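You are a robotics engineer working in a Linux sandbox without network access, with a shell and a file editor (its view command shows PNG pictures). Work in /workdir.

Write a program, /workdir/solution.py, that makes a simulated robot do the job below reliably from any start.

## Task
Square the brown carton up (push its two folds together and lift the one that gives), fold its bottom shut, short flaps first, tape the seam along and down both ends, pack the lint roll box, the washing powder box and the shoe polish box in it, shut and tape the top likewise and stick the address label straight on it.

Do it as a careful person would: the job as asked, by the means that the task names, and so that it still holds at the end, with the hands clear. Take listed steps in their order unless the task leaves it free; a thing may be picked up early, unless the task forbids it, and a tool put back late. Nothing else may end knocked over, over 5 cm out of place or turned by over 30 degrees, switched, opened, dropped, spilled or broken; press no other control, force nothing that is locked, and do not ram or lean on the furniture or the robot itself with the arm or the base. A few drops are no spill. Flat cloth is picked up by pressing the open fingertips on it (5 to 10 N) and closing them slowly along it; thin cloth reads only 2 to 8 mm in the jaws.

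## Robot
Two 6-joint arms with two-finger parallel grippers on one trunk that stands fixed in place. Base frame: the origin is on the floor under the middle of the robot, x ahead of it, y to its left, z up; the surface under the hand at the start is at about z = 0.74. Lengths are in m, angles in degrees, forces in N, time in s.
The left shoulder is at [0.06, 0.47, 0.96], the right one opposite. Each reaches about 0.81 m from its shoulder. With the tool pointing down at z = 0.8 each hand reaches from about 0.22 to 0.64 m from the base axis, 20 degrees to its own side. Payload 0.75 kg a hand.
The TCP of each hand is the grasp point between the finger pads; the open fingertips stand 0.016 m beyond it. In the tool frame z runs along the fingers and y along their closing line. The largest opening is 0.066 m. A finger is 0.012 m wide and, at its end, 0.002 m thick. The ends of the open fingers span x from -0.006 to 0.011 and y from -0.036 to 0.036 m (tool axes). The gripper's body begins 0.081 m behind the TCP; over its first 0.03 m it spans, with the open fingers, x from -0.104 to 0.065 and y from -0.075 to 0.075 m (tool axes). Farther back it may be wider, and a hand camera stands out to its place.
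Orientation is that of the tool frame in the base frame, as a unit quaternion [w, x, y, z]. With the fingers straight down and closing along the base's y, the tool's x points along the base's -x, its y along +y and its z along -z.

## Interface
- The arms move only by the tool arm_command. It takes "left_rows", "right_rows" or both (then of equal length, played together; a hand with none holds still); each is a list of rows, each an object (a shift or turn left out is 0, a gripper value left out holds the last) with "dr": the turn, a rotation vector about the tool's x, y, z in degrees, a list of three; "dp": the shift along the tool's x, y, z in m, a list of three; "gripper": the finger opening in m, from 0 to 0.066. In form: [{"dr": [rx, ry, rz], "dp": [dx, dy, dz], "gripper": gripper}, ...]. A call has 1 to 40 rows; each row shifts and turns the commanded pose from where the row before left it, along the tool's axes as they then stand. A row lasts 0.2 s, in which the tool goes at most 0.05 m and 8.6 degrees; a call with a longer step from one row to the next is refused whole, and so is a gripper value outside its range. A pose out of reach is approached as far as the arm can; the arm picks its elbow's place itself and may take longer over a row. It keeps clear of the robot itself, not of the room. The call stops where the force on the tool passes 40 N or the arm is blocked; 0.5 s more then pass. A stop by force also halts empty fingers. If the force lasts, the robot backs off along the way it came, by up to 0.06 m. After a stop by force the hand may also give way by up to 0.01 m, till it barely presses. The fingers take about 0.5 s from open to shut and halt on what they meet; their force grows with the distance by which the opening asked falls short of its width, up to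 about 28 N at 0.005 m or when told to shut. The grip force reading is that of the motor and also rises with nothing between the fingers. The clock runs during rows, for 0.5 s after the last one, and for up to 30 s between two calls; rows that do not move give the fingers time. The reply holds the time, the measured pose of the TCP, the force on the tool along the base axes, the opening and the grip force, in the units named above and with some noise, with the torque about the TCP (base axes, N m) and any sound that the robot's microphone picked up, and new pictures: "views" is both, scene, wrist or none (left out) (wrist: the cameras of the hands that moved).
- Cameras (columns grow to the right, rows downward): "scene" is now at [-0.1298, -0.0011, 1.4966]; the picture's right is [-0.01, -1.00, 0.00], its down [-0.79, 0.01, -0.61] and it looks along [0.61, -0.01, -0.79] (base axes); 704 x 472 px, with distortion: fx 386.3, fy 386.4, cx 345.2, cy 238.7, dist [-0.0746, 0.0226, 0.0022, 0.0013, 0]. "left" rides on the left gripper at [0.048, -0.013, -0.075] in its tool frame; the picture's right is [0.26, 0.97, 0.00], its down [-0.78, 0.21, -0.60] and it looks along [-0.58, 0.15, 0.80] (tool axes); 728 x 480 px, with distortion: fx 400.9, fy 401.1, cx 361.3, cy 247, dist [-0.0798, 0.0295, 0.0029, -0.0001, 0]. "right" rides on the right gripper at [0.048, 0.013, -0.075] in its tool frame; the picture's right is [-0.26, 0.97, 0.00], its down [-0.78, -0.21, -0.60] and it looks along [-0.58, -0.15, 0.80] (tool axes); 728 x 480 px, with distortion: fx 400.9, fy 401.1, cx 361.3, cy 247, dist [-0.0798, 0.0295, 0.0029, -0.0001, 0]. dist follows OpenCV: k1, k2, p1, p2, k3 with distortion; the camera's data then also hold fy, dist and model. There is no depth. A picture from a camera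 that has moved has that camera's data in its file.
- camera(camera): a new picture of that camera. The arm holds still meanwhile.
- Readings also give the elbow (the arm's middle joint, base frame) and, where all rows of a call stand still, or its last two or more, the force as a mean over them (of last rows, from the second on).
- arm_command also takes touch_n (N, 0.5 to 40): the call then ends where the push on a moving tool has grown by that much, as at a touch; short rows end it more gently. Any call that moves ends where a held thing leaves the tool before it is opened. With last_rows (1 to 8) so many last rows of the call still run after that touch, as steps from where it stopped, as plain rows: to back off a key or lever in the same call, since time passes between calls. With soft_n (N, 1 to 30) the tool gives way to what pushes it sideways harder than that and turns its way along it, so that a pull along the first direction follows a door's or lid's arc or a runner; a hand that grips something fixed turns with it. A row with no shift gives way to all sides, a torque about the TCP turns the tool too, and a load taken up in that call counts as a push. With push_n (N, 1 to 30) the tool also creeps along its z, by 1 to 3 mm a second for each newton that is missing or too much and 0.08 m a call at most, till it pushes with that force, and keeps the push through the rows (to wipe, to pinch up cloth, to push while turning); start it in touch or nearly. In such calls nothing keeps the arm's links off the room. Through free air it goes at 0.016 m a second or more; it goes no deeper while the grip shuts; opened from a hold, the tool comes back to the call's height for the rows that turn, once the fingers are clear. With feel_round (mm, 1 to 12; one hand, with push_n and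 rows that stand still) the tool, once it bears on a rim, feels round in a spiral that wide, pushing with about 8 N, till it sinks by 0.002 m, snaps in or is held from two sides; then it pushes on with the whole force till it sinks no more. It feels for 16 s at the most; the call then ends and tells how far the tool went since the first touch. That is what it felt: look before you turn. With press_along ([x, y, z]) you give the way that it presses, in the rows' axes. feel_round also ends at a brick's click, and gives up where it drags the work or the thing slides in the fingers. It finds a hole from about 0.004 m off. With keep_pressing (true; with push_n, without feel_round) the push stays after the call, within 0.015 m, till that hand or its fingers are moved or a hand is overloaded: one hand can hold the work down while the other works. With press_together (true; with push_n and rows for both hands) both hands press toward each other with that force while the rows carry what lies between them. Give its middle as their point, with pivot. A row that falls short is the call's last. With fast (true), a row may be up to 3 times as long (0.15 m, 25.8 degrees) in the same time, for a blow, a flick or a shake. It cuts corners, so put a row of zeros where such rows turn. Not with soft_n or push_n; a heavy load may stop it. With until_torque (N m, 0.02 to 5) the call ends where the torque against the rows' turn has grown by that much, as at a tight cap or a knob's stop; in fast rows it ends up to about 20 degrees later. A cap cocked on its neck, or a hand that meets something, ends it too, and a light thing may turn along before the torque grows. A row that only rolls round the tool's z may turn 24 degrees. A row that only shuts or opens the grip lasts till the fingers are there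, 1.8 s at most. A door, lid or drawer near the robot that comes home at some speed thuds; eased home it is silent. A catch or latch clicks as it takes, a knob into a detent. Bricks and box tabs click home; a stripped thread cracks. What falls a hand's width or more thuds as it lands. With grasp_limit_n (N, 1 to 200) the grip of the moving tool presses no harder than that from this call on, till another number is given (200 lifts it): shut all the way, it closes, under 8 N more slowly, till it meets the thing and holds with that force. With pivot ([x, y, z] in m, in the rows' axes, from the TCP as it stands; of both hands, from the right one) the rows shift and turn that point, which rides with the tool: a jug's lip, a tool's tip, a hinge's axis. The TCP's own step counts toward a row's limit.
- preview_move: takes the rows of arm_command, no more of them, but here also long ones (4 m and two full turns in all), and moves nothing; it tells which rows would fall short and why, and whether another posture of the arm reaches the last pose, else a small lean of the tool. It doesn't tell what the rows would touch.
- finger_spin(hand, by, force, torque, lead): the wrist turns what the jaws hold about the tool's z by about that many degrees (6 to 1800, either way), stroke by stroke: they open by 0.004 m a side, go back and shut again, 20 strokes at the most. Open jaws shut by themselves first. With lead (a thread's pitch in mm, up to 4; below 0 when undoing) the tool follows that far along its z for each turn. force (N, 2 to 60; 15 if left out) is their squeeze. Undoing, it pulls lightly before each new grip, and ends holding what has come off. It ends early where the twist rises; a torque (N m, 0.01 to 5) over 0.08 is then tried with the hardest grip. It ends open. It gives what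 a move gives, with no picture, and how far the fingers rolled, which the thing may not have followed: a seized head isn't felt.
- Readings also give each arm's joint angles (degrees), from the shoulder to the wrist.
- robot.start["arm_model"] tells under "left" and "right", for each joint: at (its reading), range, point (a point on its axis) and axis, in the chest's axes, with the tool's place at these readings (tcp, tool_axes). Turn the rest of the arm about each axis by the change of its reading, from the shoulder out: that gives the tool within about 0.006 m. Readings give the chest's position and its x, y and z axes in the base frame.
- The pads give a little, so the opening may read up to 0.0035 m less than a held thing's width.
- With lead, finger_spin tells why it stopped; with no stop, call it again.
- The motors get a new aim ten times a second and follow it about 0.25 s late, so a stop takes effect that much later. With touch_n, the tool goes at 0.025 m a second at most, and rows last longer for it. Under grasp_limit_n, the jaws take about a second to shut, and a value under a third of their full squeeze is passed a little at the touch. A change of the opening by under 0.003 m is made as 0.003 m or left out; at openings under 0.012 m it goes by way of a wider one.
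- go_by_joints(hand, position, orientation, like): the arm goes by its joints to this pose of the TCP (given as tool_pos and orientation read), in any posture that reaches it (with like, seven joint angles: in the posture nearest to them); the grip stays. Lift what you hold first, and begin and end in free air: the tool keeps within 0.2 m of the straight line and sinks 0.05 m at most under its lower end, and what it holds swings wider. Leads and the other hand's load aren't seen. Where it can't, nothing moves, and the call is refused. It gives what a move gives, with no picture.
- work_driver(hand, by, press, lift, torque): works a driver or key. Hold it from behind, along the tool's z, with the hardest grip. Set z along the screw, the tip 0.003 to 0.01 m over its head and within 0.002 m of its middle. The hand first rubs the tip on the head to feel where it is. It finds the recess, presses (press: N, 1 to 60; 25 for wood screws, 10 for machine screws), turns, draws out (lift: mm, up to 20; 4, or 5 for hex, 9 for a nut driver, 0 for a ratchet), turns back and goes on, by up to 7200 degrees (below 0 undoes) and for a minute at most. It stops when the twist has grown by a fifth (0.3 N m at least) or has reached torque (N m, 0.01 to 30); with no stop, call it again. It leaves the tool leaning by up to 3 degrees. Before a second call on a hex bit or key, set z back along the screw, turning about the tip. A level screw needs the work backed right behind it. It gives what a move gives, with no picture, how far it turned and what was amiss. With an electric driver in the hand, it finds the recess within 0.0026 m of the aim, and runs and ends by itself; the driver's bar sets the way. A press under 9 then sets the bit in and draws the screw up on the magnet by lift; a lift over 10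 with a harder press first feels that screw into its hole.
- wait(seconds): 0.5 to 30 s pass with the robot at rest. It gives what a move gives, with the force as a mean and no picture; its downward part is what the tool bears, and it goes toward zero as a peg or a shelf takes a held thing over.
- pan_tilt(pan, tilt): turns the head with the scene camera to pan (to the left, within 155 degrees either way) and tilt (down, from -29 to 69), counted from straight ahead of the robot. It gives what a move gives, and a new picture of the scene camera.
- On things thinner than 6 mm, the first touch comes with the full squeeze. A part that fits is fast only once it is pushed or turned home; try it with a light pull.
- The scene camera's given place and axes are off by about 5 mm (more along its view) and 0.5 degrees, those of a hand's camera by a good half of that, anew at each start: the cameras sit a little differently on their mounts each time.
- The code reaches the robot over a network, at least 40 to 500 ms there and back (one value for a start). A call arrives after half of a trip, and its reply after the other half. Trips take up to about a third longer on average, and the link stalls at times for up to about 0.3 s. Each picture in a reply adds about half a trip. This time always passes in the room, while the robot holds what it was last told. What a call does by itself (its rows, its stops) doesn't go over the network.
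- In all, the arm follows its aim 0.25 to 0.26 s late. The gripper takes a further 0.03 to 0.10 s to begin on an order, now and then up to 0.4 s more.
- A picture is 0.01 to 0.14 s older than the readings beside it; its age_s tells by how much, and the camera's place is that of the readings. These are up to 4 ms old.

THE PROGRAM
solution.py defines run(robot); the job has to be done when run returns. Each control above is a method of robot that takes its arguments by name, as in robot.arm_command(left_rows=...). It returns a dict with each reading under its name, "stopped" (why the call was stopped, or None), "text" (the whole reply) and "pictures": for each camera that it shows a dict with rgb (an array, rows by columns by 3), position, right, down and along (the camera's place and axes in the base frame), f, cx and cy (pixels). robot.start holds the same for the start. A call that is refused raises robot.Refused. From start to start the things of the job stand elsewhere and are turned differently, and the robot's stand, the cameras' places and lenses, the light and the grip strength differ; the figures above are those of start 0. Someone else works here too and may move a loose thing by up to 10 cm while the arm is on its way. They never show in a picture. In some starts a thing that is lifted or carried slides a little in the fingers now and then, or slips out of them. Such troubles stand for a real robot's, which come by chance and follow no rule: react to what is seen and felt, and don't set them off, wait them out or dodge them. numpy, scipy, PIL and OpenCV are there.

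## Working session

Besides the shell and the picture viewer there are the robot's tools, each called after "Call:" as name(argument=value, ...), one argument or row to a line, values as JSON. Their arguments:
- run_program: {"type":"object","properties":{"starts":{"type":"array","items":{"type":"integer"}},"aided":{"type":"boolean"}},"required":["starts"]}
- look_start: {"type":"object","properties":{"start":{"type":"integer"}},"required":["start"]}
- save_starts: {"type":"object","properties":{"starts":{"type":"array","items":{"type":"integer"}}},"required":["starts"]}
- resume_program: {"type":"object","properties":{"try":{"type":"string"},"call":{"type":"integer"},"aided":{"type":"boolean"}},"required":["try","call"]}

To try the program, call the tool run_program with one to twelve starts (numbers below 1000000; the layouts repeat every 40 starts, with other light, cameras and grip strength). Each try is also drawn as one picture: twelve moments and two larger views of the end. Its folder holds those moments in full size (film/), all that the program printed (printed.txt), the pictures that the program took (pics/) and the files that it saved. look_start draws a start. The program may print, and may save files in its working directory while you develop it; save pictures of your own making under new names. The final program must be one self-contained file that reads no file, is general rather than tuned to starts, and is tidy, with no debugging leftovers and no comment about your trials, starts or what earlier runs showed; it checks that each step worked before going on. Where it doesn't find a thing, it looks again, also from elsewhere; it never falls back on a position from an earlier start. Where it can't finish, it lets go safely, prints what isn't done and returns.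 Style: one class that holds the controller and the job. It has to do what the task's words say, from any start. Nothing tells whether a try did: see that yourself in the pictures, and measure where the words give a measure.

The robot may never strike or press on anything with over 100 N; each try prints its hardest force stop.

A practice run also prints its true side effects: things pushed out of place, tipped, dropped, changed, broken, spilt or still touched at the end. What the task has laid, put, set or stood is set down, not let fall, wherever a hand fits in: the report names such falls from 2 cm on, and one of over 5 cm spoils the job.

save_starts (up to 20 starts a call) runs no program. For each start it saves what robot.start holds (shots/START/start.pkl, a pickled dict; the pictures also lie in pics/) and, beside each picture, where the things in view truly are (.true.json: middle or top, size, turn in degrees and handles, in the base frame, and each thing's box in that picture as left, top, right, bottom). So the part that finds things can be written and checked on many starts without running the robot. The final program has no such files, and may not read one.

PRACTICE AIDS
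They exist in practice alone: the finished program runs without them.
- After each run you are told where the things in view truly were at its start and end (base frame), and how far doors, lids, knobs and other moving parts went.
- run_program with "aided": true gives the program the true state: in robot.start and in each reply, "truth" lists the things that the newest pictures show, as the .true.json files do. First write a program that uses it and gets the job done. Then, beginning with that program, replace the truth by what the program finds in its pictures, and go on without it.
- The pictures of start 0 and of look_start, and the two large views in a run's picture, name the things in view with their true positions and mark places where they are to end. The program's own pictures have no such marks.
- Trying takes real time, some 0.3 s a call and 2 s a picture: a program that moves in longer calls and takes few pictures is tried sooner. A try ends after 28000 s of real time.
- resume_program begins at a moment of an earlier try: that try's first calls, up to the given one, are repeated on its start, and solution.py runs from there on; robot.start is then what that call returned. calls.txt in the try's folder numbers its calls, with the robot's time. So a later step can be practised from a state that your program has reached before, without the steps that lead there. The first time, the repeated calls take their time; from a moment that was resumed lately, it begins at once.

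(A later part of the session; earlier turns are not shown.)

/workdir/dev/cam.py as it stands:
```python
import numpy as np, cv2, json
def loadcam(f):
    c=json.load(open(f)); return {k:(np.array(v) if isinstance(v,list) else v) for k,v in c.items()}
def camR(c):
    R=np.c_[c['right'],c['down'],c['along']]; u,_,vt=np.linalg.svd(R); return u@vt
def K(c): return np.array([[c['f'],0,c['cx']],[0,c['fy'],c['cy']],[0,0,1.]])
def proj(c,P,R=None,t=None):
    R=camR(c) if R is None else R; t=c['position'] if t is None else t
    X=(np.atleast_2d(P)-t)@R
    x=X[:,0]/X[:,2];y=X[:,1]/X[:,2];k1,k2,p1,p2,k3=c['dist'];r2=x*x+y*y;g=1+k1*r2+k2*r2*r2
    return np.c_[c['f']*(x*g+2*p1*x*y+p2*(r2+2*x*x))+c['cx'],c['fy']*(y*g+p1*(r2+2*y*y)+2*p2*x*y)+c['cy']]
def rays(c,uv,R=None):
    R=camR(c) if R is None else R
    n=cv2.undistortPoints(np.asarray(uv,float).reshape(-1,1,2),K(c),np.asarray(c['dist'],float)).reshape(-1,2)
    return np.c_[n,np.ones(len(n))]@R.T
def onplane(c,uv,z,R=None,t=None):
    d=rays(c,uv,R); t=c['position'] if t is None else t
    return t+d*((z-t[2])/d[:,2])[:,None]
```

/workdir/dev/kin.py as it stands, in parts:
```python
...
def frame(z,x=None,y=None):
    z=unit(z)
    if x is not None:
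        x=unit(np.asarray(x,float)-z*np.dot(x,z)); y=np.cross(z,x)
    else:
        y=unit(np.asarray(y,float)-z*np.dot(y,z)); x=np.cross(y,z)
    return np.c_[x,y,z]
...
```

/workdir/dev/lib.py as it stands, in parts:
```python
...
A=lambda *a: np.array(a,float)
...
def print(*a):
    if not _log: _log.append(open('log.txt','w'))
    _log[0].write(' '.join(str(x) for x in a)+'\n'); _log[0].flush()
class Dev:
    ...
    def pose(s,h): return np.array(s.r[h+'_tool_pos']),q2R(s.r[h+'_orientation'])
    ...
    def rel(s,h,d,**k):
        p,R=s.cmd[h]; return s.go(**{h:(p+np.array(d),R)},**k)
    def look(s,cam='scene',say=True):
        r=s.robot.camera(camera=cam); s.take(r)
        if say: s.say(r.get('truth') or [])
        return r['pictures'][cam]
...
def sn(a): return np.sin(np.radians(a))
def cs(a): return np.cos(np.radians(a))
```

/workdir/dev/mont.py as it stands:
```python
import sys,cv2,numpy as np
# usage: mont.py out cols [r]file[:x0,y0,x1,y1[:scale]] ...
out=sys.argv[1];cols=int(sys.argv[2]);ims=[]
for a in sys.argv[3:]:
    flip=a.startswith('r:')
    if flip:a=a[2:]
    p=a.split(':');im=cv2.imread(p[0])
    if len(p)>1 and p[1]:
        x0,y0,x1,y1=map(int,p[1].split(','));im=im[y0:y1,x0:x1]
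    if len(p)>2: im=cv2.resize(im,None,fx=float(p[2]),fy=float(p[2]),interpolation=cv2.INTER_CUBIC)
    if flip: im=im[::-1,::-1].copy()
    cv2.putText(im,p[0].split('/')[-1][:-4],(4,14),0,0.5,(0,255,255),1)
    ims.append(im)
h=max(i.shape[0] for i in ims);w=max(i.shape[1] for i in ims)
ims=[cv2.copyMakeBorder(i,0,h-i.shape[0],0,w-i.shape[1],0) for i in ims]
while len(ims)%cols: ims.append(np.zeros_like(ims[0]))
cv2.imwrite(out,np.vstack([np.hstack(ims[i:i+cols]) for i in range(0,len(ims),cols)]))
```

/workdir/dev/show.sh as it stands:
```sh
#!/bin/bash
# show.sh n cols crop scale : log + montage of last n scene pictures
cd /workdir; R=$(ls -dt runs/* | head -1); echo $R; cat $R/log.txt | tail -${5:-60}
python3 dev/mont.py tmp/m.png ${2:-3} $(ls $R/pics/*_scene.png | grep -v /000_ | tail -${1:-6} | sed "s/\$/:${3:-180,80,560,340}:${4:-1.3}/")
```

Call:
run_program(
  starts=[0],
  aided=true,
)

```text
start 0: the program crashed; ended at 34 s after 24 calls; force stops 0; side effects: post carton is still touched; post carton right is still touched; post carton back is still touched; post carton left is still touched; picture: runs/011_start0/film.png
truly, at the start (base frame, m): brown carton middle [0.405, 0.005, 0.742], turned -90.0 degrees; lint roll box middle [0.595, 0.079, 0.763], turned 138.0 degrees; brown carton inside top [0.36, 0.005, 0.818], turned -90.0 degrees; washing powder box middle [0.629, -0.098, 0.76], turned 10.0 degrees; shoe polish box middle [0.6, -0.205, 0.758], turned -177.0 degrees; address label middle [0.55, 0.22, 0.815], turned -90.0 degrees; brown carton back bottom flap middle [0.316, -0.145, 0.751], turned to 0.0 degrees (shut 90.0, open 0.0); brown carton back wall middle [0.405, -0.145, 0.751], turned to 178.0 degrees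 (shut 90.0, open 0.0); brown carton left bottom flap middle [0.32, 0.04, 0.748], turned to 0.0 degrees (shut 90.0, open 0.0); brown carton front bottom flap middle [0.316, 0.005, 0.742], turned to 0.0 degrees (shut 90.0, open 0.0); brown carton back top flap middle [0.494, -0.145, 0.751], turned to 0.0 degrees (shut 90.0, open 0.0); brown carton left wall middle [0.405, 0.04, 0.748], turned to 2.0 degrees (shut 90.0, open 0.0); brown carton left top flap middle [0.49, 0.04, 0.748], turned to 0.0 degrees (shut 90.0, open 0.0); brown carton front top flap middle [0.494, 0.005, 0.742], turned to 0.0 degrees (shut 90.0, open 0.0); label feeder middle [0.576, 0.22, 0.777], turned -90.0 degrees; red tape gun middle [0.444, -0.403, 0.769], turned 5.0 degrees
truly, at the end (base frame, m): brown carton middle [0.408, 0.005, 0.742], turned -91.0 degrees; lint roll box middle [0.595, 0.079, 0.763], turned 138.0 degrees; brown carton inside top [0.364, 0.005, 0.819], turned -91.0 degrees; washing powder box middle [0.629, -0.098, 0.76], turned 10.0 degrees; shoe polish box middle [0.6, -0.205, 0.758], turned -177.0 degrees; address label middle [0.55, 0.22, 0.815], turned -90.0 degrees; brown carton left wall middle [0.409, 0.04, 0.749], turned to 2.1 degrees (shut 90.0, open 0.0); brown carton back wall middle [0.406, -0.145, 0.751], turned to 177.8 degrees (shut 90.0, open 0.0); brown carton right top flap middle [0.49, -0.182, 0.745], turned to -0.0 degrees (shut 90.0, open 0.0); brown carton left top flap middle [0.493, 0.038, 0.749], turned to 0.0 degrees (shut 90.0, open 0.0); brown carton left bottom flap middle [0.324, 0.041, 0.749], turned to 0.0 degrees (shut 90.0, open 0.0); brown carton back top flap middle [0.495, -0.147, 0.751], turned to 0.0 degrees (shut 90.0,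 open 0.0); brown carton front top flap middle [0.497, 0.003, 0.742], turned to 0.0 degrees (shut 90.0, open 0.0); brown carton front bottom flap middle [0.319, 0.006, 0.742], turned to 0.0 degrees (shut 90.0, open 0.0); brown carton back bottom flap middle [0.317, -0.144, 0.751], turned to 0.0 degrees (shut 90.0, open 0.0); red tape gun middle [0.444, -0.403, 0.769], turned 5.0 degrees
truly, parts that move: brown carton back bottom flap turns from 90 (shut) to 0 (open) degrees: 0 at the start, 0 to 0 on the way, 0 at the end; brown carton back wall turns from 90 (shut) to 0 (open) degrees: 178 at the start, 177.6 to 178 on the way, 177.8 at the end; brown carton left bottom flap turns from 90 (shut) to 0 (open) degrees: 0 at the start, 0 to 0 on the way, 0 at the end; brown carton front bottom flap turns from 90 (shut) to 0 (open) degrees: 0 at the start, 0 to 0 on the way, 0 at the end; brown carton back top flap turns from 90 (shut) to 0 (open) degrees: 0 at the start, 0 to 0 on the way, 0 at the end; brown carton left wall turns from 90 (shut) to 0 (open) degrees: 2 at the start, 2 to 2.3 on the way, 2.1 at the end; brown carton left top flap turns from 90 (shut) to 0 (open) degrees: 0 at the start, 0 to 0 on the way, 0 at the end; brown carton front top flap turns from 90 (shut) to 0 (open) degrees: 0 at the start, 0 to 0 on the way, 0 at the end
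Traceback (most recent call last):
  File "solution.py", line 25, in run
    for F in (5,12,20,27): servo(F); d.look()
                           ~~~~~^^^
  File "solution.py", line 22, in servo
    e=goal[h]-tp(h); print(F,h,'err',np.round(e*1000,1),d.r[h+'_mean force']); off[h]+=e*A(.7,0,.7)
                                                        ~~~^^^^^^^^^^^^^^^^^
KeyError: 'left_mean force'
```

```bash
cd /workdir; sed -i "s/f\"={t\['now'\]:.0f}\"/f\"={t['now']:.1f}\"/" dev/lib.py; dev/show.sh 3 3;  P=$(ls -dt runs/* | head -1)/pics; python3 dev/mont.py tmp/m.png 2 $(ls $P/*_left.png | tail -2 | sed 's/^/r:/') $(ls $P/*_right.png | tail -2| sed 's/^/r:/')
```

```text
runs/011_start0
#4 l [0.4087 0.1096 0.7703] lag [-1.2  2.3  0. ] [ 0.3 -0.1 -0.3] F [1.6, -1.1, 3.6] w 0.0654 q [38 38 97 36 35 10]
     ['stopped in row 10 (left hand)']
#5 l [0.4089 0.1097 0.7704] lag [-1.4  2.2  0. ] [ 0.5 -0.1 -0.4] F [2.3, -1.6, 4.1] w 0.0654 q [38 38 97 36 34 10]
     ['stopped in row 5 (left hand)']
#6 r [ 0.4112 -0.2496  0.7666] lag [-3.7 -2.3  0. ] [-1.1  0.5  0.7] F [-0.7, -0.2, 4.7] w 0.0653 q [ 21  30 115  47  34 -18]
     ['stopped in row 12 (right hand)']
#7 r [ 0.4113 -0.2497  0.7666] lag [-3.8 -2.2  0. ] [-1.1  0.4  0.9] F [-1.8, -0.2, 5.5] w 0.0653 q [ 21  30 115  47  34 -18]
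     ['stopped in row 4 (right hand)']
{'left': np.float64(0.7417394238215396), 'right': np.float64(0.7376860509728692)}
0 left err [-1.9  1.3 -2.4] [-4.78, 3.92, 1.68]
0 right err [ 0.6 -0.6  5.4] [-1.51, -0.63, -1.91]
0 left err [-1.5  1.7 -2.4] [-3.21, 2.54, 2.12]
0 right err [2.  0.1 4.8] [-0.3, -0.06, -4.31]
0 left err [-0.5  2.7 -1.1] [-1.56, 1.78, 2.24]
0 right err [ 1.2 -0.4  0.8] [-0.75, -0.03, -3.91]
#11 T KB=0 KT=0 Kw=178 brown carton:[0.405, 0.005, 0.742] y-90.0 t0 fB=0 fT=0 inside:[0.36, 0.005, 0.818] y-90.0 tNone lB=0 lT=0 lw=2
5 left err [ 0.1  0.7 -0.3] [-4.28, 9.92, 3.78]
5 right err [-2.1  2.4 -0.7] [-1.12, -6.08, -3.13]
5 left err [ 0.   0.7 -0.3] [-5.44, 11.54, 5.48]
5 right err [-2.1  2.4 -0.7] [1.44, -6.29, -3.18]
#16 T KB=0 KT=0 Kw=178 brown carton:[0.406, 0.006, 0.742] y-90.0 t0 fB=-0 fT=-0 inside:[0.361, 0.006, 0.819] y-90.0 tNone lB=0 lT=0 lw=2 rT=-0
12 left err [-0.7  1.6 -0.3] [-3.81, 16.84, 5.08]
12 right err [-2.2  2.3 -0.6] [1.75, -13.42, -3.57]
12 left err [-1.2  1.7 -0.4] [-2.38, 16.48, 4.06]
12 right err [-2.9  2.5 -0.4] [4.95, -12.82, -3.37]
#19 T KB=0 KT=0 Kw=178 brown carton:[0.407, 0.005, 0.742] y-90.0 t0 fB=0 fT=0 inside:[0.362, 0.005, 0.818] y-90.0 tNone lB=0 lT=0 lw=2 rT=-0
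20 left err [-3.1  2.2 -0.5] [-0.84, 23.66, 2.95]
20 right err [-2.2  2.4 -0. ] [5.94, -21.5, -3.29]
20 left err [-3.8  2.7 -0.5] [2.42, 21.88, 3.67]
20 right err [-1.   3.1 -0.5] [6.52, -20.56, -3.17]
#22 T KB=0 KT=0 Kw=178 brown carton:[0.408, 0.004, 0.742] y-90.0 t0 fB=0 fT=0 inside:[0.364, 0.005, 0.818] y-90.0 tNone lB=0 lT=0 lw=2 rT=-0
#23 l [0.4112 0.0892 0.7741] lag [0. 0. 0.] [0. 0. 0.] F [-0.8, 1.4, 1.6] w 0.0659 q [40 39 94 35 34 13]
#23 r [ 0.4081 -0.2346  0.7751] lag [0. 0. 0.] [0. 0. 0.] F [0.2, -1.7, -0.6] w 0.0659 q [ 23  29 114  44  34 -13]
     ['stopped in row 6 (right hand): the arm was blocked (hand on something outside)']
27 left err [-3.9  2.2 -0.4] [2.62, 27.4, 9.65]
27 right err [-1.   3.6 -0.8] [5.09, -27.13, -2.08]
#24 l [0.4114 0.0899 0.7742] lag [0. 0. 0.] [0. 0. 0.] F [-0.1, 1.3, -0.3] w 0.0659 q [40 38 95 36 33 13]
#24 r [ 0.4064 -0.2346  0.7743] lag [0. 0. 0.] [0. 0. 0.] F [0.0, -0.9, 0.3] w 0.0659 q [ 24  29 114  44  34 -12]
     ['stopped in row 17 (left hand): the arm was blocked (hand on something outside)']
```

View /workdir/tmp/m.png

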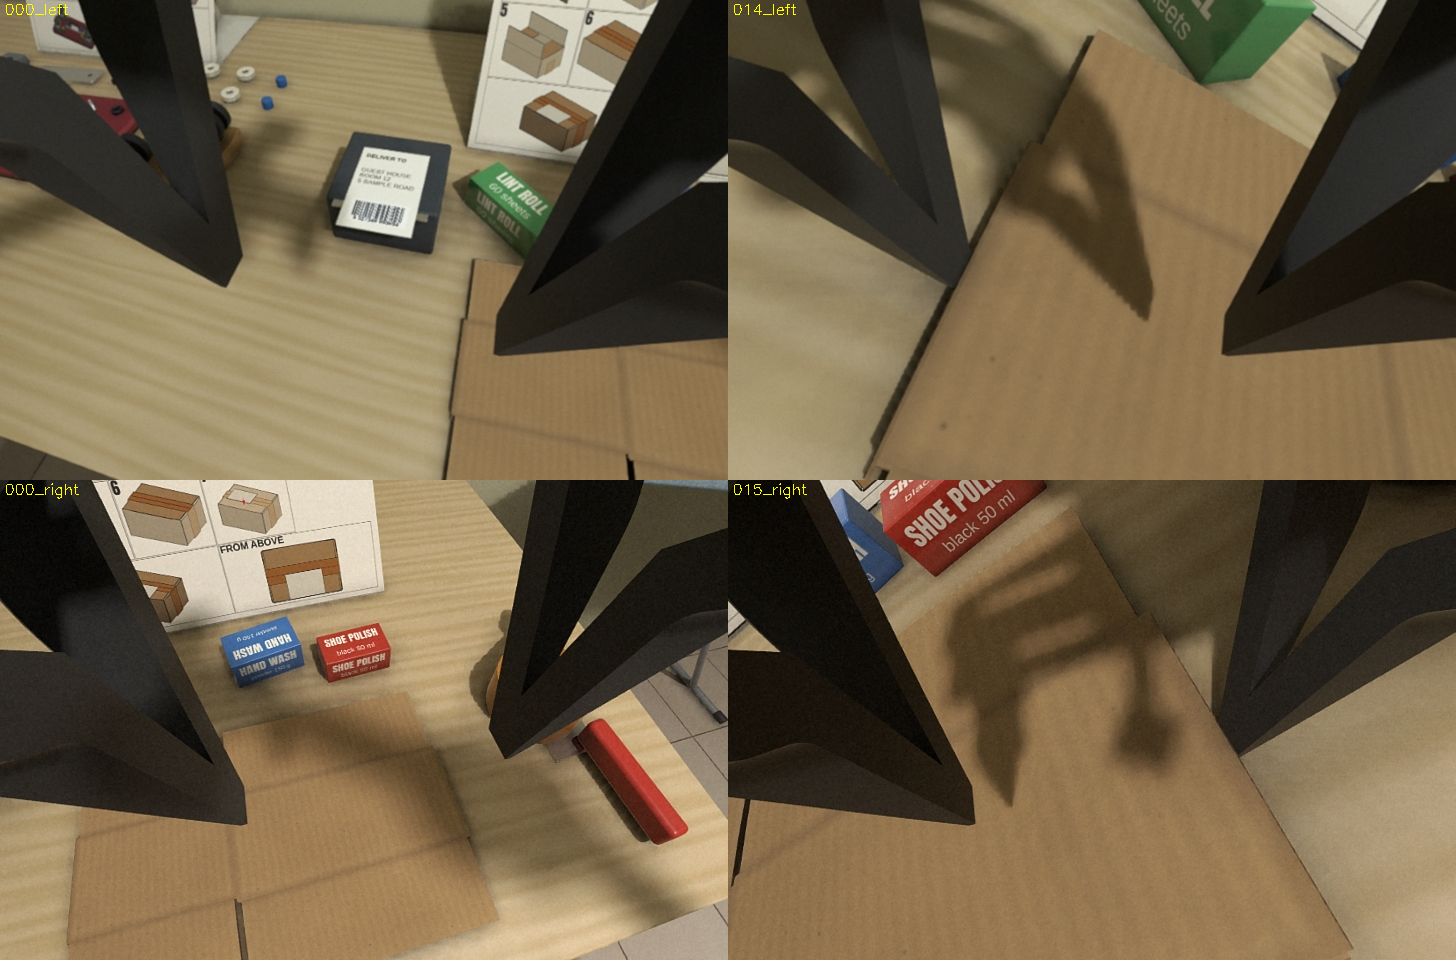

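```bash
cd /workdir; ls; cat dev/lib.py; cat dev/kin.py; cat dev/cam.py; cat dev/show.sh; cat solution.py
```

```text
dev
pics
runs
shots
solution.py
start0
tmp
import sys,pickle,re
sys.path.insert(0,'/workdir/dev')
import numpy as np, cv2
from kin import *
from cam import *
np.set_printoptions(precision=4, suppress=True, linewidth=200)
def q2R(q): return Rot.from_quat([q[1],q[2],q[3],q[0]]).as_matrix()
def R2q(R):
    q=Rot.from_matrix(R).as_quat(); return [float(q[3]),float(q[0]),float(q[1]),float(q[2])]
def rv(R): return np.degrees(Rot.from_matrix(R).as_rotvec())
def fromrv(v): return Rot.from_rotvec(np.radians(v)).as_matrix()
DOWN=np.diag([-1.,1,-1]); Z=np.array([0,0,1.]); X=np.array([1.,0,0]); Y=np.array([0,1.,0])
A=lambda *a: np.array(a,float)
HANDS=('left','right')
_log=[]
def print(*a):
    if not _log: _log.append(open('log.txt','w'))
    _log[0].write(' '.join(str(x) for x in a)+'\n'); _log[0].flush()
class Dev:
    def __init__(s,robot,resume=None):
        s.robot=robot; s.r=robot.start; s.n=0; s.rec=[]; s.log={}; s.truth={}; s.v={}
        s.cmd={h:s.pose(h) for h in HANDS}
        if resume:
            log=pickle.load(open(f'/workdir/runs/{resume[0]}/state.pkl','rb'))
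            s.log={k:v for k,v in log.items() if k<=resume[1]}; s.n=resume[1]; s.cmd,s.truth,s.v=pickle.loads(s.log[s.n])
        s.take(s.r,0)
    def pose(s,h): return np.array(s.r[h+'_tool_pos']),q2R(s.r[h+'_orientation'])
    def q(s,h): return np.delete(s.r[h+'_joint angles'],2)
    def take(s,r,inc=1):
        s.n+=inc
        if 'left_tool_pos' in r: s.r=r
        if r.get('pictures'):
            for t in r.get('truth') or []: s.truth[t['name'].replace('brown carton ','')]=t
        s.rec.append((s.n,dict(s.cmd),{k:v for k,v in r.items() if k not in ('pictures','text')},list(r.get('pictures') or []))); pickle.dump(s.rec,open('rec.pkl','wb'))
        s.save()
    def save(s):
        s.log[s.n]=pickle.dumps((s.cmd,s.truth,s.v)); pickle.dump(s.log,open('state.pkl','wb'))
    def show(s,hs):
        for h in hs:
            p,R=s.pose(h)
            print(f'#{s.n} {h[0]}',p,'lag',np.round((s.cmd[h][0]-p)*1000,1),np.round(rv(s.cmd[h][1]@R.T),1),'F',s.r[h+'_force'],'w',s.r[h+'_width'],'q',s.q(h).round().astype(int))
        x=[l for l in s.r['text'].split('\n') if not re.match(r'(time|left_|right_|chest|head pan|left joints|right joints|stops so)',l)]
        if x: print('    ',[re.sub(r'; the commanded.*|: the force on the tool changed.*','',l) for l in x])
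    def go(s,left=None,right=None,v=0.03,w=7,gl=None,gr=None,hold=0,quiet=False,**kw):
        """left/right: (p,R) or list of them (same length)"""
        W={h:(x if isinstance(x,list) else [x]) for h,x in (('left',left),('right',right)) if x is not None}
        G={'left':gl,'right':gr}
        for h in HANDS:
            if G[h] is not None and h not in W: W[h]=[s.cmd[h]]*max([len(x) for x in W.values()]+[1])
        P={h:[s.cmd[h]] for h in W}
        for k in range(len(next(iter(W.values())))):
            n=1
            for h in W:
                p0,R0=P[h][-1];p1,R1=W[h][k]
                n=max(n,int(np.ceil(np.linalg.norm(p1-p0)/v-1e-6)),int(np.ceil(np.linalg.norm(rv(R0.T@R1))/w-1e-6)))
            for h in W:
                p0,R0=P[h][-1];p1,R1=W[h][k];d=rv(R0.T@R1)
                P[h]+=[(p0+(np.array(p1)-p0)*(i+1)/n,R0@fromrv(d*(i+1)/n)) for i in range(n)]
        for h in W: P[h]+=[P[h][-1]]*hold
        N=len(P[h])-1
        for a in range(0,N,40):
            b=min(N,a+40); args={}
            for h in W:
                rows=[]
                for i in range(a,b):
                    (p0,R0),(p1,R1)=P[h][i],P[h][i+1]
                    row={'dp':(R0.T@(p1-p0)).tolist(),'dr':rv(R0.T@R1).tolist()}
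                    if G[h] is not None: row['gripper']=G[h]
                    rows.append(row)
                args[h+'_rows']=rows
            k=dict(kw)
            if b<N: k.pop('views',None)
            r=s.robot.arm_command(**args,**k); s.r=r
            m=re.search(r'stopped in row (\d+)',r['stopped'] or '')
            for h in W:
                p,R=s.pose(h)
                if m and 'row\'s line' in r['stopped']:
                    i=a+int(m.group(1)); (p0,R0),(p1,R1)=P[h][i-1],P[h][i]; d=p1-p0
                    t=(p-p0)@d/(d@d) if d@d>1e-12 else 0
                    s.cmd[h]=(p0+t*d,R0@fromrv(rv(R0.T@R1)*np.clip(t,0,1)))
                elif r['stopped'] or 'out of reach' in r['text'] or 'push_n' in kw or 'soft_n' in kw: s.cmd[h]=(p,R)
                else: s.cmd[h]=P[h][b]
            s.take(r)
            if not quiet or r['stopped']: s.show(W)
            if r['stopped']: return False
        return True
    def joints(s,h,p,R,like=None):
        k={} if like is None else {'like':[float(x) for x in np.insert(like,2,0)]}
        r=s.robot.go_by_joints(hand=h,position=[float(x) for x in p],orientation=R2q(R),**k); s.r=r; s.cmd[h]=(np.array(p),R); s.take(r); s.show([h])
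    def rel(s,h,d,**k):
        p,R=s.cmd[h]; return s.go(**{h:(p+np.array(d),R)},**k)
    def look(s,cam='scene',say=True):
        r=s.robot.camera(camera=cam); s.take(r)
        if say: s.say(r.get('truth') or [])
        return r['pictures'][cam]
    def say(s,T,names=None):
        o=[]
        for t in T:
            n=t['name'].replace('brown carton ','')
            if 'now' in t: o.append(''.join(w[0] if i!=1 or w=='wall' else w[0].upper() for i,w in enumerate(n.replace('back','Kback').split()[:2]))+f"={t['now']:.1f}")
            elif n in ('brown carton','inside') or n in (names or s.v.get('say',())): o.append(f"{n}:{t.get('centre',t.get('top'))} y{t['yaw']} t{t.get('tilt')}")
        print(f'#{s.n} T',' '.join(sorted(o)))
    def head(s,pan,tilt):
        r=s.robot.pan_tilt(pan=pan,tilt=tilt); s.take(r); return r['pictures']['scene']
    def touch(s,h,d,n=6,v=0.003):
        d=np.array(d,float); goal=s.cmd[h][0]+d; u=unit(d); last=None
        for i in range(6):
            p,R=s.cmd[h]
            if (goal-p)@u<0.0005 or s.go(**{h:(goal,R)},v=v,touch_n=n): return False
            now=s.pose(h)[0]@u
            if last is not None and now-last<0.0015: return True
            last=now
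    KQ=A(1.25,4.6,4.0,1.0,1.6,0.2)
    def loaded(s,h,p,R,F,tip=A(0,0,0)):
        """command that makes the tool at (p,R) exert F at tool point tip"""
        q=iknear(h,p,R,s.q(h)); F=np.array(F,float)
        P,R2,_,_=fk(h,q+jac(h,q).T@np.r_[F,np.cross(R@tip,F)]/s.KQ)
        return P,R2
def at(p,R,tip=A(0.0,0,0.016)): return (np.array(p)-R@tip,R)
def sn(a): return np.sin(np.radians(a))
def cs(a): return np.cos(np.radians(a))
import numpy as np
from scipy.spatial.transform import Rotation as Rot
def unit(v):
    v=np.asarray(v,float); return v/np.linalg.norm(v)
def rot(ax,deg):
    ax={'x':[1,0,0],'y':[0,1,0],'z':[0,0,1]}[ax] if isinstance(ax,str) else ax
    return Rot.from_rotvec(unit(ax)*np.radians(deg)).as_matrix()
SG={'left':-1,'right':1}
LIM=np.array([[-175,175],[-104,70],[2,178],[-175,175],[-105,126],[-175,175]],float)
UP=np.hypot(0.06,0.3); OFF=np.degrees(np.arctan2(0.06,0.3)); FORE=0.3; HAND=0.1998
def fk(h,q):
    s=SG[h]; S=np.array([0.06,-s*0.47,0.96])
    R=rot('z',s*q[0])@rot('y',q[1]); E=S+R@[0.06,0,0.3]
    R=R@rot('y',q[2]); W=E+R@[0,0,FORE]
    R=R@rot('z',s*q[3])@rot('y',q[4])@rot('z',s*q[5])
    return W+R[:,2]*HAND,R,E,W
def ik(h,p,R):
    s=SG[h]; S=np.array([0.06,-s*0.47,0.96])
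    W=np.asarray(p)-R[:,2]*HAND-S
    d=np.linalg.norm(W); 
    if d>UP+FORE-1e-4: return []
    yaw=np.degrees(np.arctan2(W[1],W[0])); r=np.hypot(W[0],W[1])
    a=np.degrees(np.arccos((UP**2+d*d-FORE**2)/(2*UP*d))); b=np.degrees(np.arccos((FORE**2+d*d-UP**2)/(2*FORE*d)))
    th=np.degrees(np.arctan2(r,W[2]))
    q1=th-a-OFF; q2=th+b-q1
    M=(rot('z',yaw)@rot('y',q1+q2)).T@R
    out=[]
    for k in (1,-1):
        q4=k*np.degrees(np.arccos(np.clip(M[2,2],-1,1)))
        q3=np.degrees(np.arctan2(k*M[1,2],k*M[0,2])); q5=np.degrees(np.arctan2(k*M[2,1],-k*M[2,0]))
        out.append(np.array([s*yaw,q1,q2,s*q3,q4,s*q5]))
    return out
def margin(q): return float(np.min(np.minimum(q-LIM[:,0],LIM[:,1]-q)))
def frame(z,x=None,y=None):
    z=unit(z)
    if x is not None:
        x=unit(np.asarray(x,float)-z*np.dot(x,z)); y=np.cross(z,x)
    else:
        y=unit(np.asarray(y,float)-z*np.dot(y,z)); x=np.cross(y,z)
    return np.c_[x,y,z]
if __name__=='__main__':
    np.set_printoptions(precision=4,suppress=True)
    for h,q,p,o in [('right',[33.4,22.3,105.6,-11.5,56.8,119.9],[0.4054,-0.2827,0.834],[0.07,0.639,0.764,-0.059]),('left',[45.6,20.4,119.3,-59.9,28.0,97.6],[0.4208,0.2181,0.8263],[0.295,-0.006,0.955,0.0]),('left',[50.37,7.67,80.38,.07,92.91,50.12],[0.3123,0.1653,1.0598],[-0.005,0.002,1.0,0.006])]:
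        P,R,E,W=fk(h,q); print(P-p,Rot.from_matrix(R).as_quat()[[3,0,1,2]],o,ik(h,P,R))
def jac(h,q):
    s=SG[h]; S=np.array([0.06,-s*0.47,0.96]); P,R,E,W=fk(h,q)
    R1=rot('z',s*q[0]); R3=R1@rot('y',q[1]+q[2]); R4=R3@rot('z',s*q[3])
    ax=[s*R1[:,2],R1[:,1],R1[:,1],s*R3[:,2],R4[:,1],s*R[:,2]]; pt=[S,S,E,W,W,W]
    return np.array([np.r_[np.cross(a,P-p),a] for a,p in zip(ax,pt)]).T
def iknear(h,p,R,q):
    c=ik(h,p,R)
    return min(c,key=lambda x:np.abs(x-q).sum()) if c else None
import numpy as np, cv2, json
def loadcam(f):
    c=json.load(open(f)); return {k:(np.array(v) if isinstance(v,list) else v) for k,v in c.items()}
def camR(c):
    R=np.c_[c['right'],c['down'],c['along']]; u,_,vt=np.linalg.svd(R); return u@vt
def K(c): return np.array([[c['f'],0,c['cx']],[0,c['fy'],c['cy']],[0,0,1.]])
def proj(c,P,R=None,t=None):
    R=camR(c) if R is None else R; t=c['position'] if t is None else t
    X=(np.atleast_2d(P)-t)@R
    x=X[:,0]/X[:,2];y=X[:,1]/X[:,2];k1,k2,p1,p2,k3=c['dist'];r2=x*x+y*y;g=1+k1*r2+k2*r2*r2
    return np.c_[c['f']*(x*g+2*p1*x*y+p2*(r2+2*x*x))+c['cx'],c['fy']*(y*g+p1*(r2+2*y*y)+2*p2*x*y)+c['cy']]
def rays(c,uv,R=None):
    R=camR(c) if R is None else R
    n=cv2.undistortPoints(np.asarray(uv,float).reshape(-1,1,2),K(c),np.asarray(c['dist'],float)).reshape(-1,2)
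    return np.c_[n,np.ones(len(n))]@R.T
def onplane(c,uv,z,R=None,t=None):
    d=rays(c,uv,R); t=c['position'] if t is None else t
    return t+d*((z-t[2])/d[:,2])[:,None]
#!/bin/bash
# show.sh n cols crop scale : log + montage of last n scene pictures
cd /workdir; R=$(ls -dt runs/* | head -1); echo $R; cat $R/log.txt | tail -${5:-60}
python3 dev/mont.py tmp/m.png ${2:-3} $(ls $R/pics/*_scene.png | grep -v /000_ | tail -${1:-6} | sed "s/\$/:${3:-180,80,560,340}:${4:-1.3}/")
import sys; sys.path.insert(0,'/workdir/dev')
from lib import *
def run(robot):
    d=Dev(robot)
    d.head(0,52)
    x=0.405; T=0.74
    R={'right':frame(A(0,sn(25),-cs(25)),x=-X),'left':frame(A(0,-sn(25),-cs(25)),x=-X)}
    tip={'right':A(0.0025,-0.033,0.016),'left':A(0.0025,0.033,0.016)}
    y={'left':0.135,'right':-0.275}
    for z in (0.9,0.76): d.go(**{h:at([x,y[h],z],R[h],tip[h]) for h in HANDS},gl=0.066,gr=0.066,quiet=True)
    z0={}
    for h in HANDS:
        d.touch(h,[0,0,-0.045]); z0[h]=(d.pose(h)[0]+d.pose(h)[1]@tip[h])[2]
    print(z0)
    tp=lambda h:d.pose(h)[0]+d.pose(h)[1]@tip[h]
    goal={'left':A(x,0.118,z0['left']+0.003),'right':A(x,-0.258,z0['right']+0.008)}
    off={h:A(0,0,0) for h in HANDS}
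    def servo(F,n=2):
        for i in range(n):
            d.go(**{h:d.loaded(h,*at(goal[h]+off[h],R[h],tip[h]),F*A(0,SG[h],0),tip[h]) for h in HANDS},v=0.005,hold=2,quiet=True)
            for h in HANDS:
                e=goal[h]-tp(h); print(F,h,'err',np.round(e*1000,1),d.r[h+'_mean force']); off[h]+=e*A(.7,0,.7)
    servo(0,3); d.look(); d.look('left',False); d.look('right',False)
    goal['left'][1]=0.114;goal['right'][1]=-0.254
    for F in (5,12,20,27): servo(F); d.look()
    for k in range(3):
        goal['right'][2]+=0.006; servo(27,1); d.look()
    servo(33); d.look(); d.look('left',False); d.look('right',False)
```

```bash
cd /workdir; cat runs/011_start0/log.txt; cat runs/011_start0/calls.txt | cut -c1-160; ls runs/011_start0/pics
```

```text
#4 l [0.4087 0.1096 0.7703] lag [-1.2  2.3  0. ] [ 0.3 -0.1 -0.3] F [1.6, -1.1, 3.6] w 0.0654 q [38 38 97 36 35 10]
     ['stopped in row 10 (left hand)']
#5 l [0.4089 0.1097 0.7704] lag [-1.4  2.2  0. ] [ 0.5 -0.1 -0.4] F [2.3, -1.6, 4.1] w 0.0654 q [38 38 97 36 34 10]
     ['stopped in row 5 (left hand)']
#6 r [ 0.4112 -0.2496  0.7666] lag [-3.7 -2.3  0. ] [-1.1  0.5  0.7] F [-0.7, -0.2, 4.7] w 0.0653 q [ 21  30 115  47  34 -18]
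     ['stopped in row 12 (right hand)']
#7 r [ 0.4113 -0.2497  0.7666] lag [-3.8 -2.2  0. ] [-1.1  0.4  0.9] F [-1.8, -0.2, 5.5] w 0.0653 q [ 21  30 115  47  34 -18]
     ['stopped in row 4 (right hand)']
{'left': np.float64(0.7417394238215396), 'right': np.float64(0.7376860509728692)}
0 left err [-1.9  1.3 -2.4] [-4.78, 3.92, 1.68]
0 right err [ 0.6 -0.6  5.4] [-1.51, -0.63, -1.91]
0 left err [-1.5  1.7 -2.4] [-3.21, 2.54, 2.12]
0 right err [2.  0.1 4.8] [-0.3, -0.06, -4.31]
0 left err [-0.5  2.7 -1.1] [-1.56, 1.78, 2.24]
0 right err [ 1.2 -0.4  0.8] [-0.75, -0.03, -3.91]
#11 T KB=0 KT=0 Kw=178 brown carton:[0.405, 0.005, 0.742] y-90.0 t0 fB=0 fT=0 inside:[0.36, 0.005, 0.818] y-90.0 tNone lB=0 lT=0 lw=2
5 left err [ 0.1  0.7 -0.3] [-4.28, 9.92, 3.78]
5 right err [-2.1  2.4 -0.7] [-1.12, -6.08, -3.13]
5 left err [ 0.   0.7 -0.3] [-5.44, 11.54, 5.48]
5 right err [-2.1  2.4 -0.7] [1.44, -6.29, -3.18]
#16 T KB=0 KT=0 Kw=178 brown carton:[0.406, 0.006, 0.742] y-90.0 t0 fB=-0 fT=-0 inside:[0.361, 0.006, 0.819] y-90.0 tNone lB=0 lT=0 lw=2 rT=-0
12 left err [-0.7  1.6 -0.3] [-3.81, 16.84, 5.08]
12 right err [-2.2  2.3 -0.6] [1.75, -13.42, -3.57]
12 left err [-1.2  1.7 -0.4] [-2.38, 16.48, 4.06]
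12 right err [-2.9  2.5 -0.4] [4.95, -12.82, -3.37]
#19 T KB=0 KT=0 Kw=178 brown carton:[0.407, 0.005, 0.742] y-90.0 t0 fB=0 fT=0 inside:[0.362, 0.005, 0.818] y-90.0 tNone lB=0 lT=0 lw=2 rT=-0
20 left err [-3.1  2.2 -0.5] [-0.84, 23.66, 2.95]
20 right err [-2.2  2.4 -0. ] [5.94, -21.5, -3.29]
20 left err [-3.8  2.7 -0.5] [2.42, 21.88, 3.67]
20 right err [-1.   3.1 -0.5] [6.52, -20.56, -3.17]
#22 T KB=0 KT=0 Kw=178 brown carton:[0.408, 0.004, 0.742] y-90.0 t0 fB=0 fT=0 inside:[0.364, 0.005, 0.818] y-90.0 tNone lB=0 lT=0 lw=2 rT=-0
#23 l [0.4112 0.0892 0.7741] lag [0. 0. 0.] [0. 0. 0.] F [-0.8, 1.4, 1.6] w 0.0659 q [40 39 94 35 34 13]
#23 r [ 0.4081 -0.2346  0.7751] lag [0. 0. 0.] [0. 0. 0.] F [0.2, -1.7, -0.6] w 0.0659 q [ 23  29 114  44  34 -13]
     ['stopped in row 6 (right hand): the arm was blocked (hand on something outside)']
27 left err [-3.9  2.2 -0.4] [2.62, 27.4, 9.65]
27 right err [-1.   3.6 -0.8] [5.09, -27.13, -2.08]
#24 l [0.4114 0.0899 0.7742] lag [0. 0. 0.] [0. 0. 0.] F [-0.1, 1.3, -0.3] w 0.0659 q [40 38 95 36 33 13]
#24 r [ 0.4064 -0.2346  0.7743] lag [0. 0. 0.] [0. 0. 0.] F [0.0, -0.9, 0.3] w 0.0659 q [ 24  29 114  44  34 -12]
     ['stopped in row 17 (left hand): the arm was blocked (hand on something outside)']
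1 1.1 s pan_tilt
2 3.5 s arm_command
3 5.1 s arm_command
4 7.7 s arm_command
5 9.3 s arm_command
6 12.3 s arm_command
7 13.7 s arm_command
8 15.5 s arm_command
9 16.7 s arm_command
10 17.9 s arm_command
11 18.0 s camera
12 18.2 s camera
13 18.4 s camera
14 20.2 s arm_command
15 21.4 s arm_command
16 21.5 s camera
17 23.4 s arm_command
18 24.6 s arm_command
19 24.7 s camera
20 26.8 s arm_command
21 28.0 s arm_command
22 28.1 s camera
23 29.8 s arm_command
24 33.8 s arm_command
000_left.json
000_left.png
000_right.json
000_right.png
000_scene.json
000_scene.png
001_scene.json
001_scene.png
013_scene.json
013_scene.png
014_left.json
014_left.png
015_right.json
015_right.png
018_scene.json
018_scene.png
021_scene.json
021_scene.png
024_scene.json
024_scene.png
```

View /workdir/start0/pics/000_scene.png

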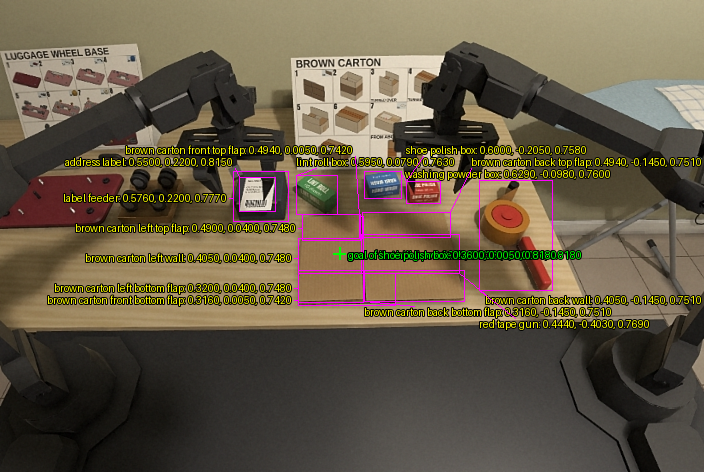

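```bash
cd /workdir; cat > solution.py <<'E'
import sys; sys.path.insert(0,'/workdir/dev')
from lib import *
def run(robot):
    d=Dev(robot,('011_start0',22))
    R={'right':frame(A(0,sn(25),-cs(25)),x=-X),'left':frame(A(0,-sn(25),-cs(25)),x=-X)}
    tip={'right':A(0.0025,-0.033,0.016),'left':A(0.0025,0.033,0.016)}
    tp=lambda h:d.pose(h)[0]+d.pose(h)[1]@tip[h]
    for k in range(7):
        d.rel('right',[0,0.0005*k,0.008],v=0.004,hold=2,quiet=True)
        print(tp('left'),tp('right'),d.r.get('left_mean force'),d.r.get('right_mean force'))
        d.look()
E
```

```text
(no output)
```

Call:
resume_program(
  try="011_start0",
  call=22,
  aided=true,
)

```text
start 0: the program ran to its end; ended at 40 s after 14 calls; force stops 0; side effects: post carton right is still touched; post carton back is still touched; post carton left is still touched; picture: runs/012_start0/film.png
truly, at the start (base frame, m): brown carton middle [0.405, 0.005, 0.742], turned -90.0 degrees; lint roll box middle [0.595, 0.079, 0.763], turned 138.0 degrees; brown carton inside top [0.36, 0.005, 0.818], turned -90.0 degrees; washing powder box middle [0.629, -0.098, 0.76], turned 10.0 degrees; shoe polish box middle [0.6, -0.205, 0.758], turned -177.0 degrees; address label middle [0.55, 0.22, 0.815], turned -90.0 degrees; brown carton back bottom flap middle [0.316, -0.145, 0.751], turned to 0.0 degrees (shut 90.0, open 0.0); brown carton back wall middle [0.405, -0.145, 0.751], turned to 178.0 degrees (shut 90.0, open 0.0); brown carton left bottom flap middle [0.32, 0.04, 0.748], turned to 0.0 degrees (shut 90.0, open 0.0); brown carton front bottom flap middle [0.316, 0.005, 0.742], turned to 0.0 degrees (shut 90.0, open 0.0); brown carton back top flap middle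 [0.494, -0.145, 0.751], turned to 0.0 degrees (shut 90.0, open 0.0); brown carton left wall middle [0.405, 0.04, 0.748], turned to 2.0 degrees (shut 90.0, open 0.0); brown carton left top flap middle [0.49, 0.04, 0.748], turned to 0.0 degrees (shut 90.0, open 0.0); brown carton front top flap middle [0.494, 0.005, 0.742], turned to 0.0 degrees (shut 90.0, open 0.0); label feeder middle [0.576, 0.22, 0.777], turned -90.0 degrees; red tape gun middle [0.444, -0.403, 0.769], turned 5.0 degrees
truly, at the end (base frame, m): brown carton middle [0.407, 0.001, 0.743], turned -91.0 degrees; lint roll box middle [0.595, 0.079, 0.763], turned 138.0 degrees; brown carton inside top [0.363, 0.003, 0.82], turned -91.0 degrees; washing powder box middle [0.629, -0.098, 0.76], turned 10.0 degrees; shoe polish box middle [0.6, -0.205, 0.758], turned -177.0 degrees; address label middle [0.55, 0.22, 0.815], turned -90.0 degrees; brown carton left wall middle [0.408, 0.043, 0.775], turned to 22.0 degrees (shut 90.0, open 0.0); brown carton right wall middle [0.404, -0.179, 0.774], turned to 22.0 degrees (shut 90.0, open 0.0); brown carton back wall middle [0.405, -0.137, 0.805], turned to 158.0 degrees (shut 90.0, open 0.0); brown carton left top flap middle [0.493, 0.041, 0.774], turned to 0.0 degrees (shut 90.0, open 0.0); brown carton left bottom flap middle [0.323, 0.045, 0.775], turned to 0.0 degrees (shut 90.0, open 0.0); brown carton right top flap middle [0.489, -0.18, 0.773], turned to -0.0 degrees (shut 90.0, open 0.0); brown carton right bottom flap middle [0.319, -0.177, 0.774], turned to -0.0 degrees (shut 90.0, open 0.0); brown carton back top flap middle [0.494, -0.138, 0.805], turned to 0.0 degrees (shut 90.0, open 0.0); brown carton front top flap middle [0.496, 0.0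, 0.743], turned to 0.0 degrees (shut 90.0, open 0.0); brown carton front bottom flap middle [0.318, 0.003, 0.744], turned to 0.0 degrees (shut 90.0, open 0.0)
truly, parts that move: brown carton back bottom flap turns from 90 (shut) to 0 (open) degrees: 0 at the start, 0 to 0 on the way, 0 at the end; brown carton back wall turns from 90 (shut) to 0 (open) degrees: 178 at the start, 157.5 to 178 on the way, 158 at the end; brown carton left bottom flap turns from 90 (shut) to 0 (open) degrees: 0 at the start, 0 to 0 on the way, 0 at the end; brown carton front bottom flap turns from 90 (shut) to 0 (open) degrees: 0 at the start, 0 to 0 on the way, 0 at the end; brown carton back top flap turns from 90 (shut) to 0 (open) degrees: 0 at the start, 0 to 0 on the way, 0 at the end; brown carton left wall turns from 90 (shut) to 0 (open) degrees: 2 at the start, 2 to 22.5 on the way, 22 at the end; brown carton left top flap turns from 90 (shut) to 0 (open) degrees: 0 at the start, 0 to 0 on the way, 0 at the end; brown carton front top flap turns from 90 (shut) to 0 (open) degrees: 0 at the start, 0 to 0 on the way, 0 at the end
```

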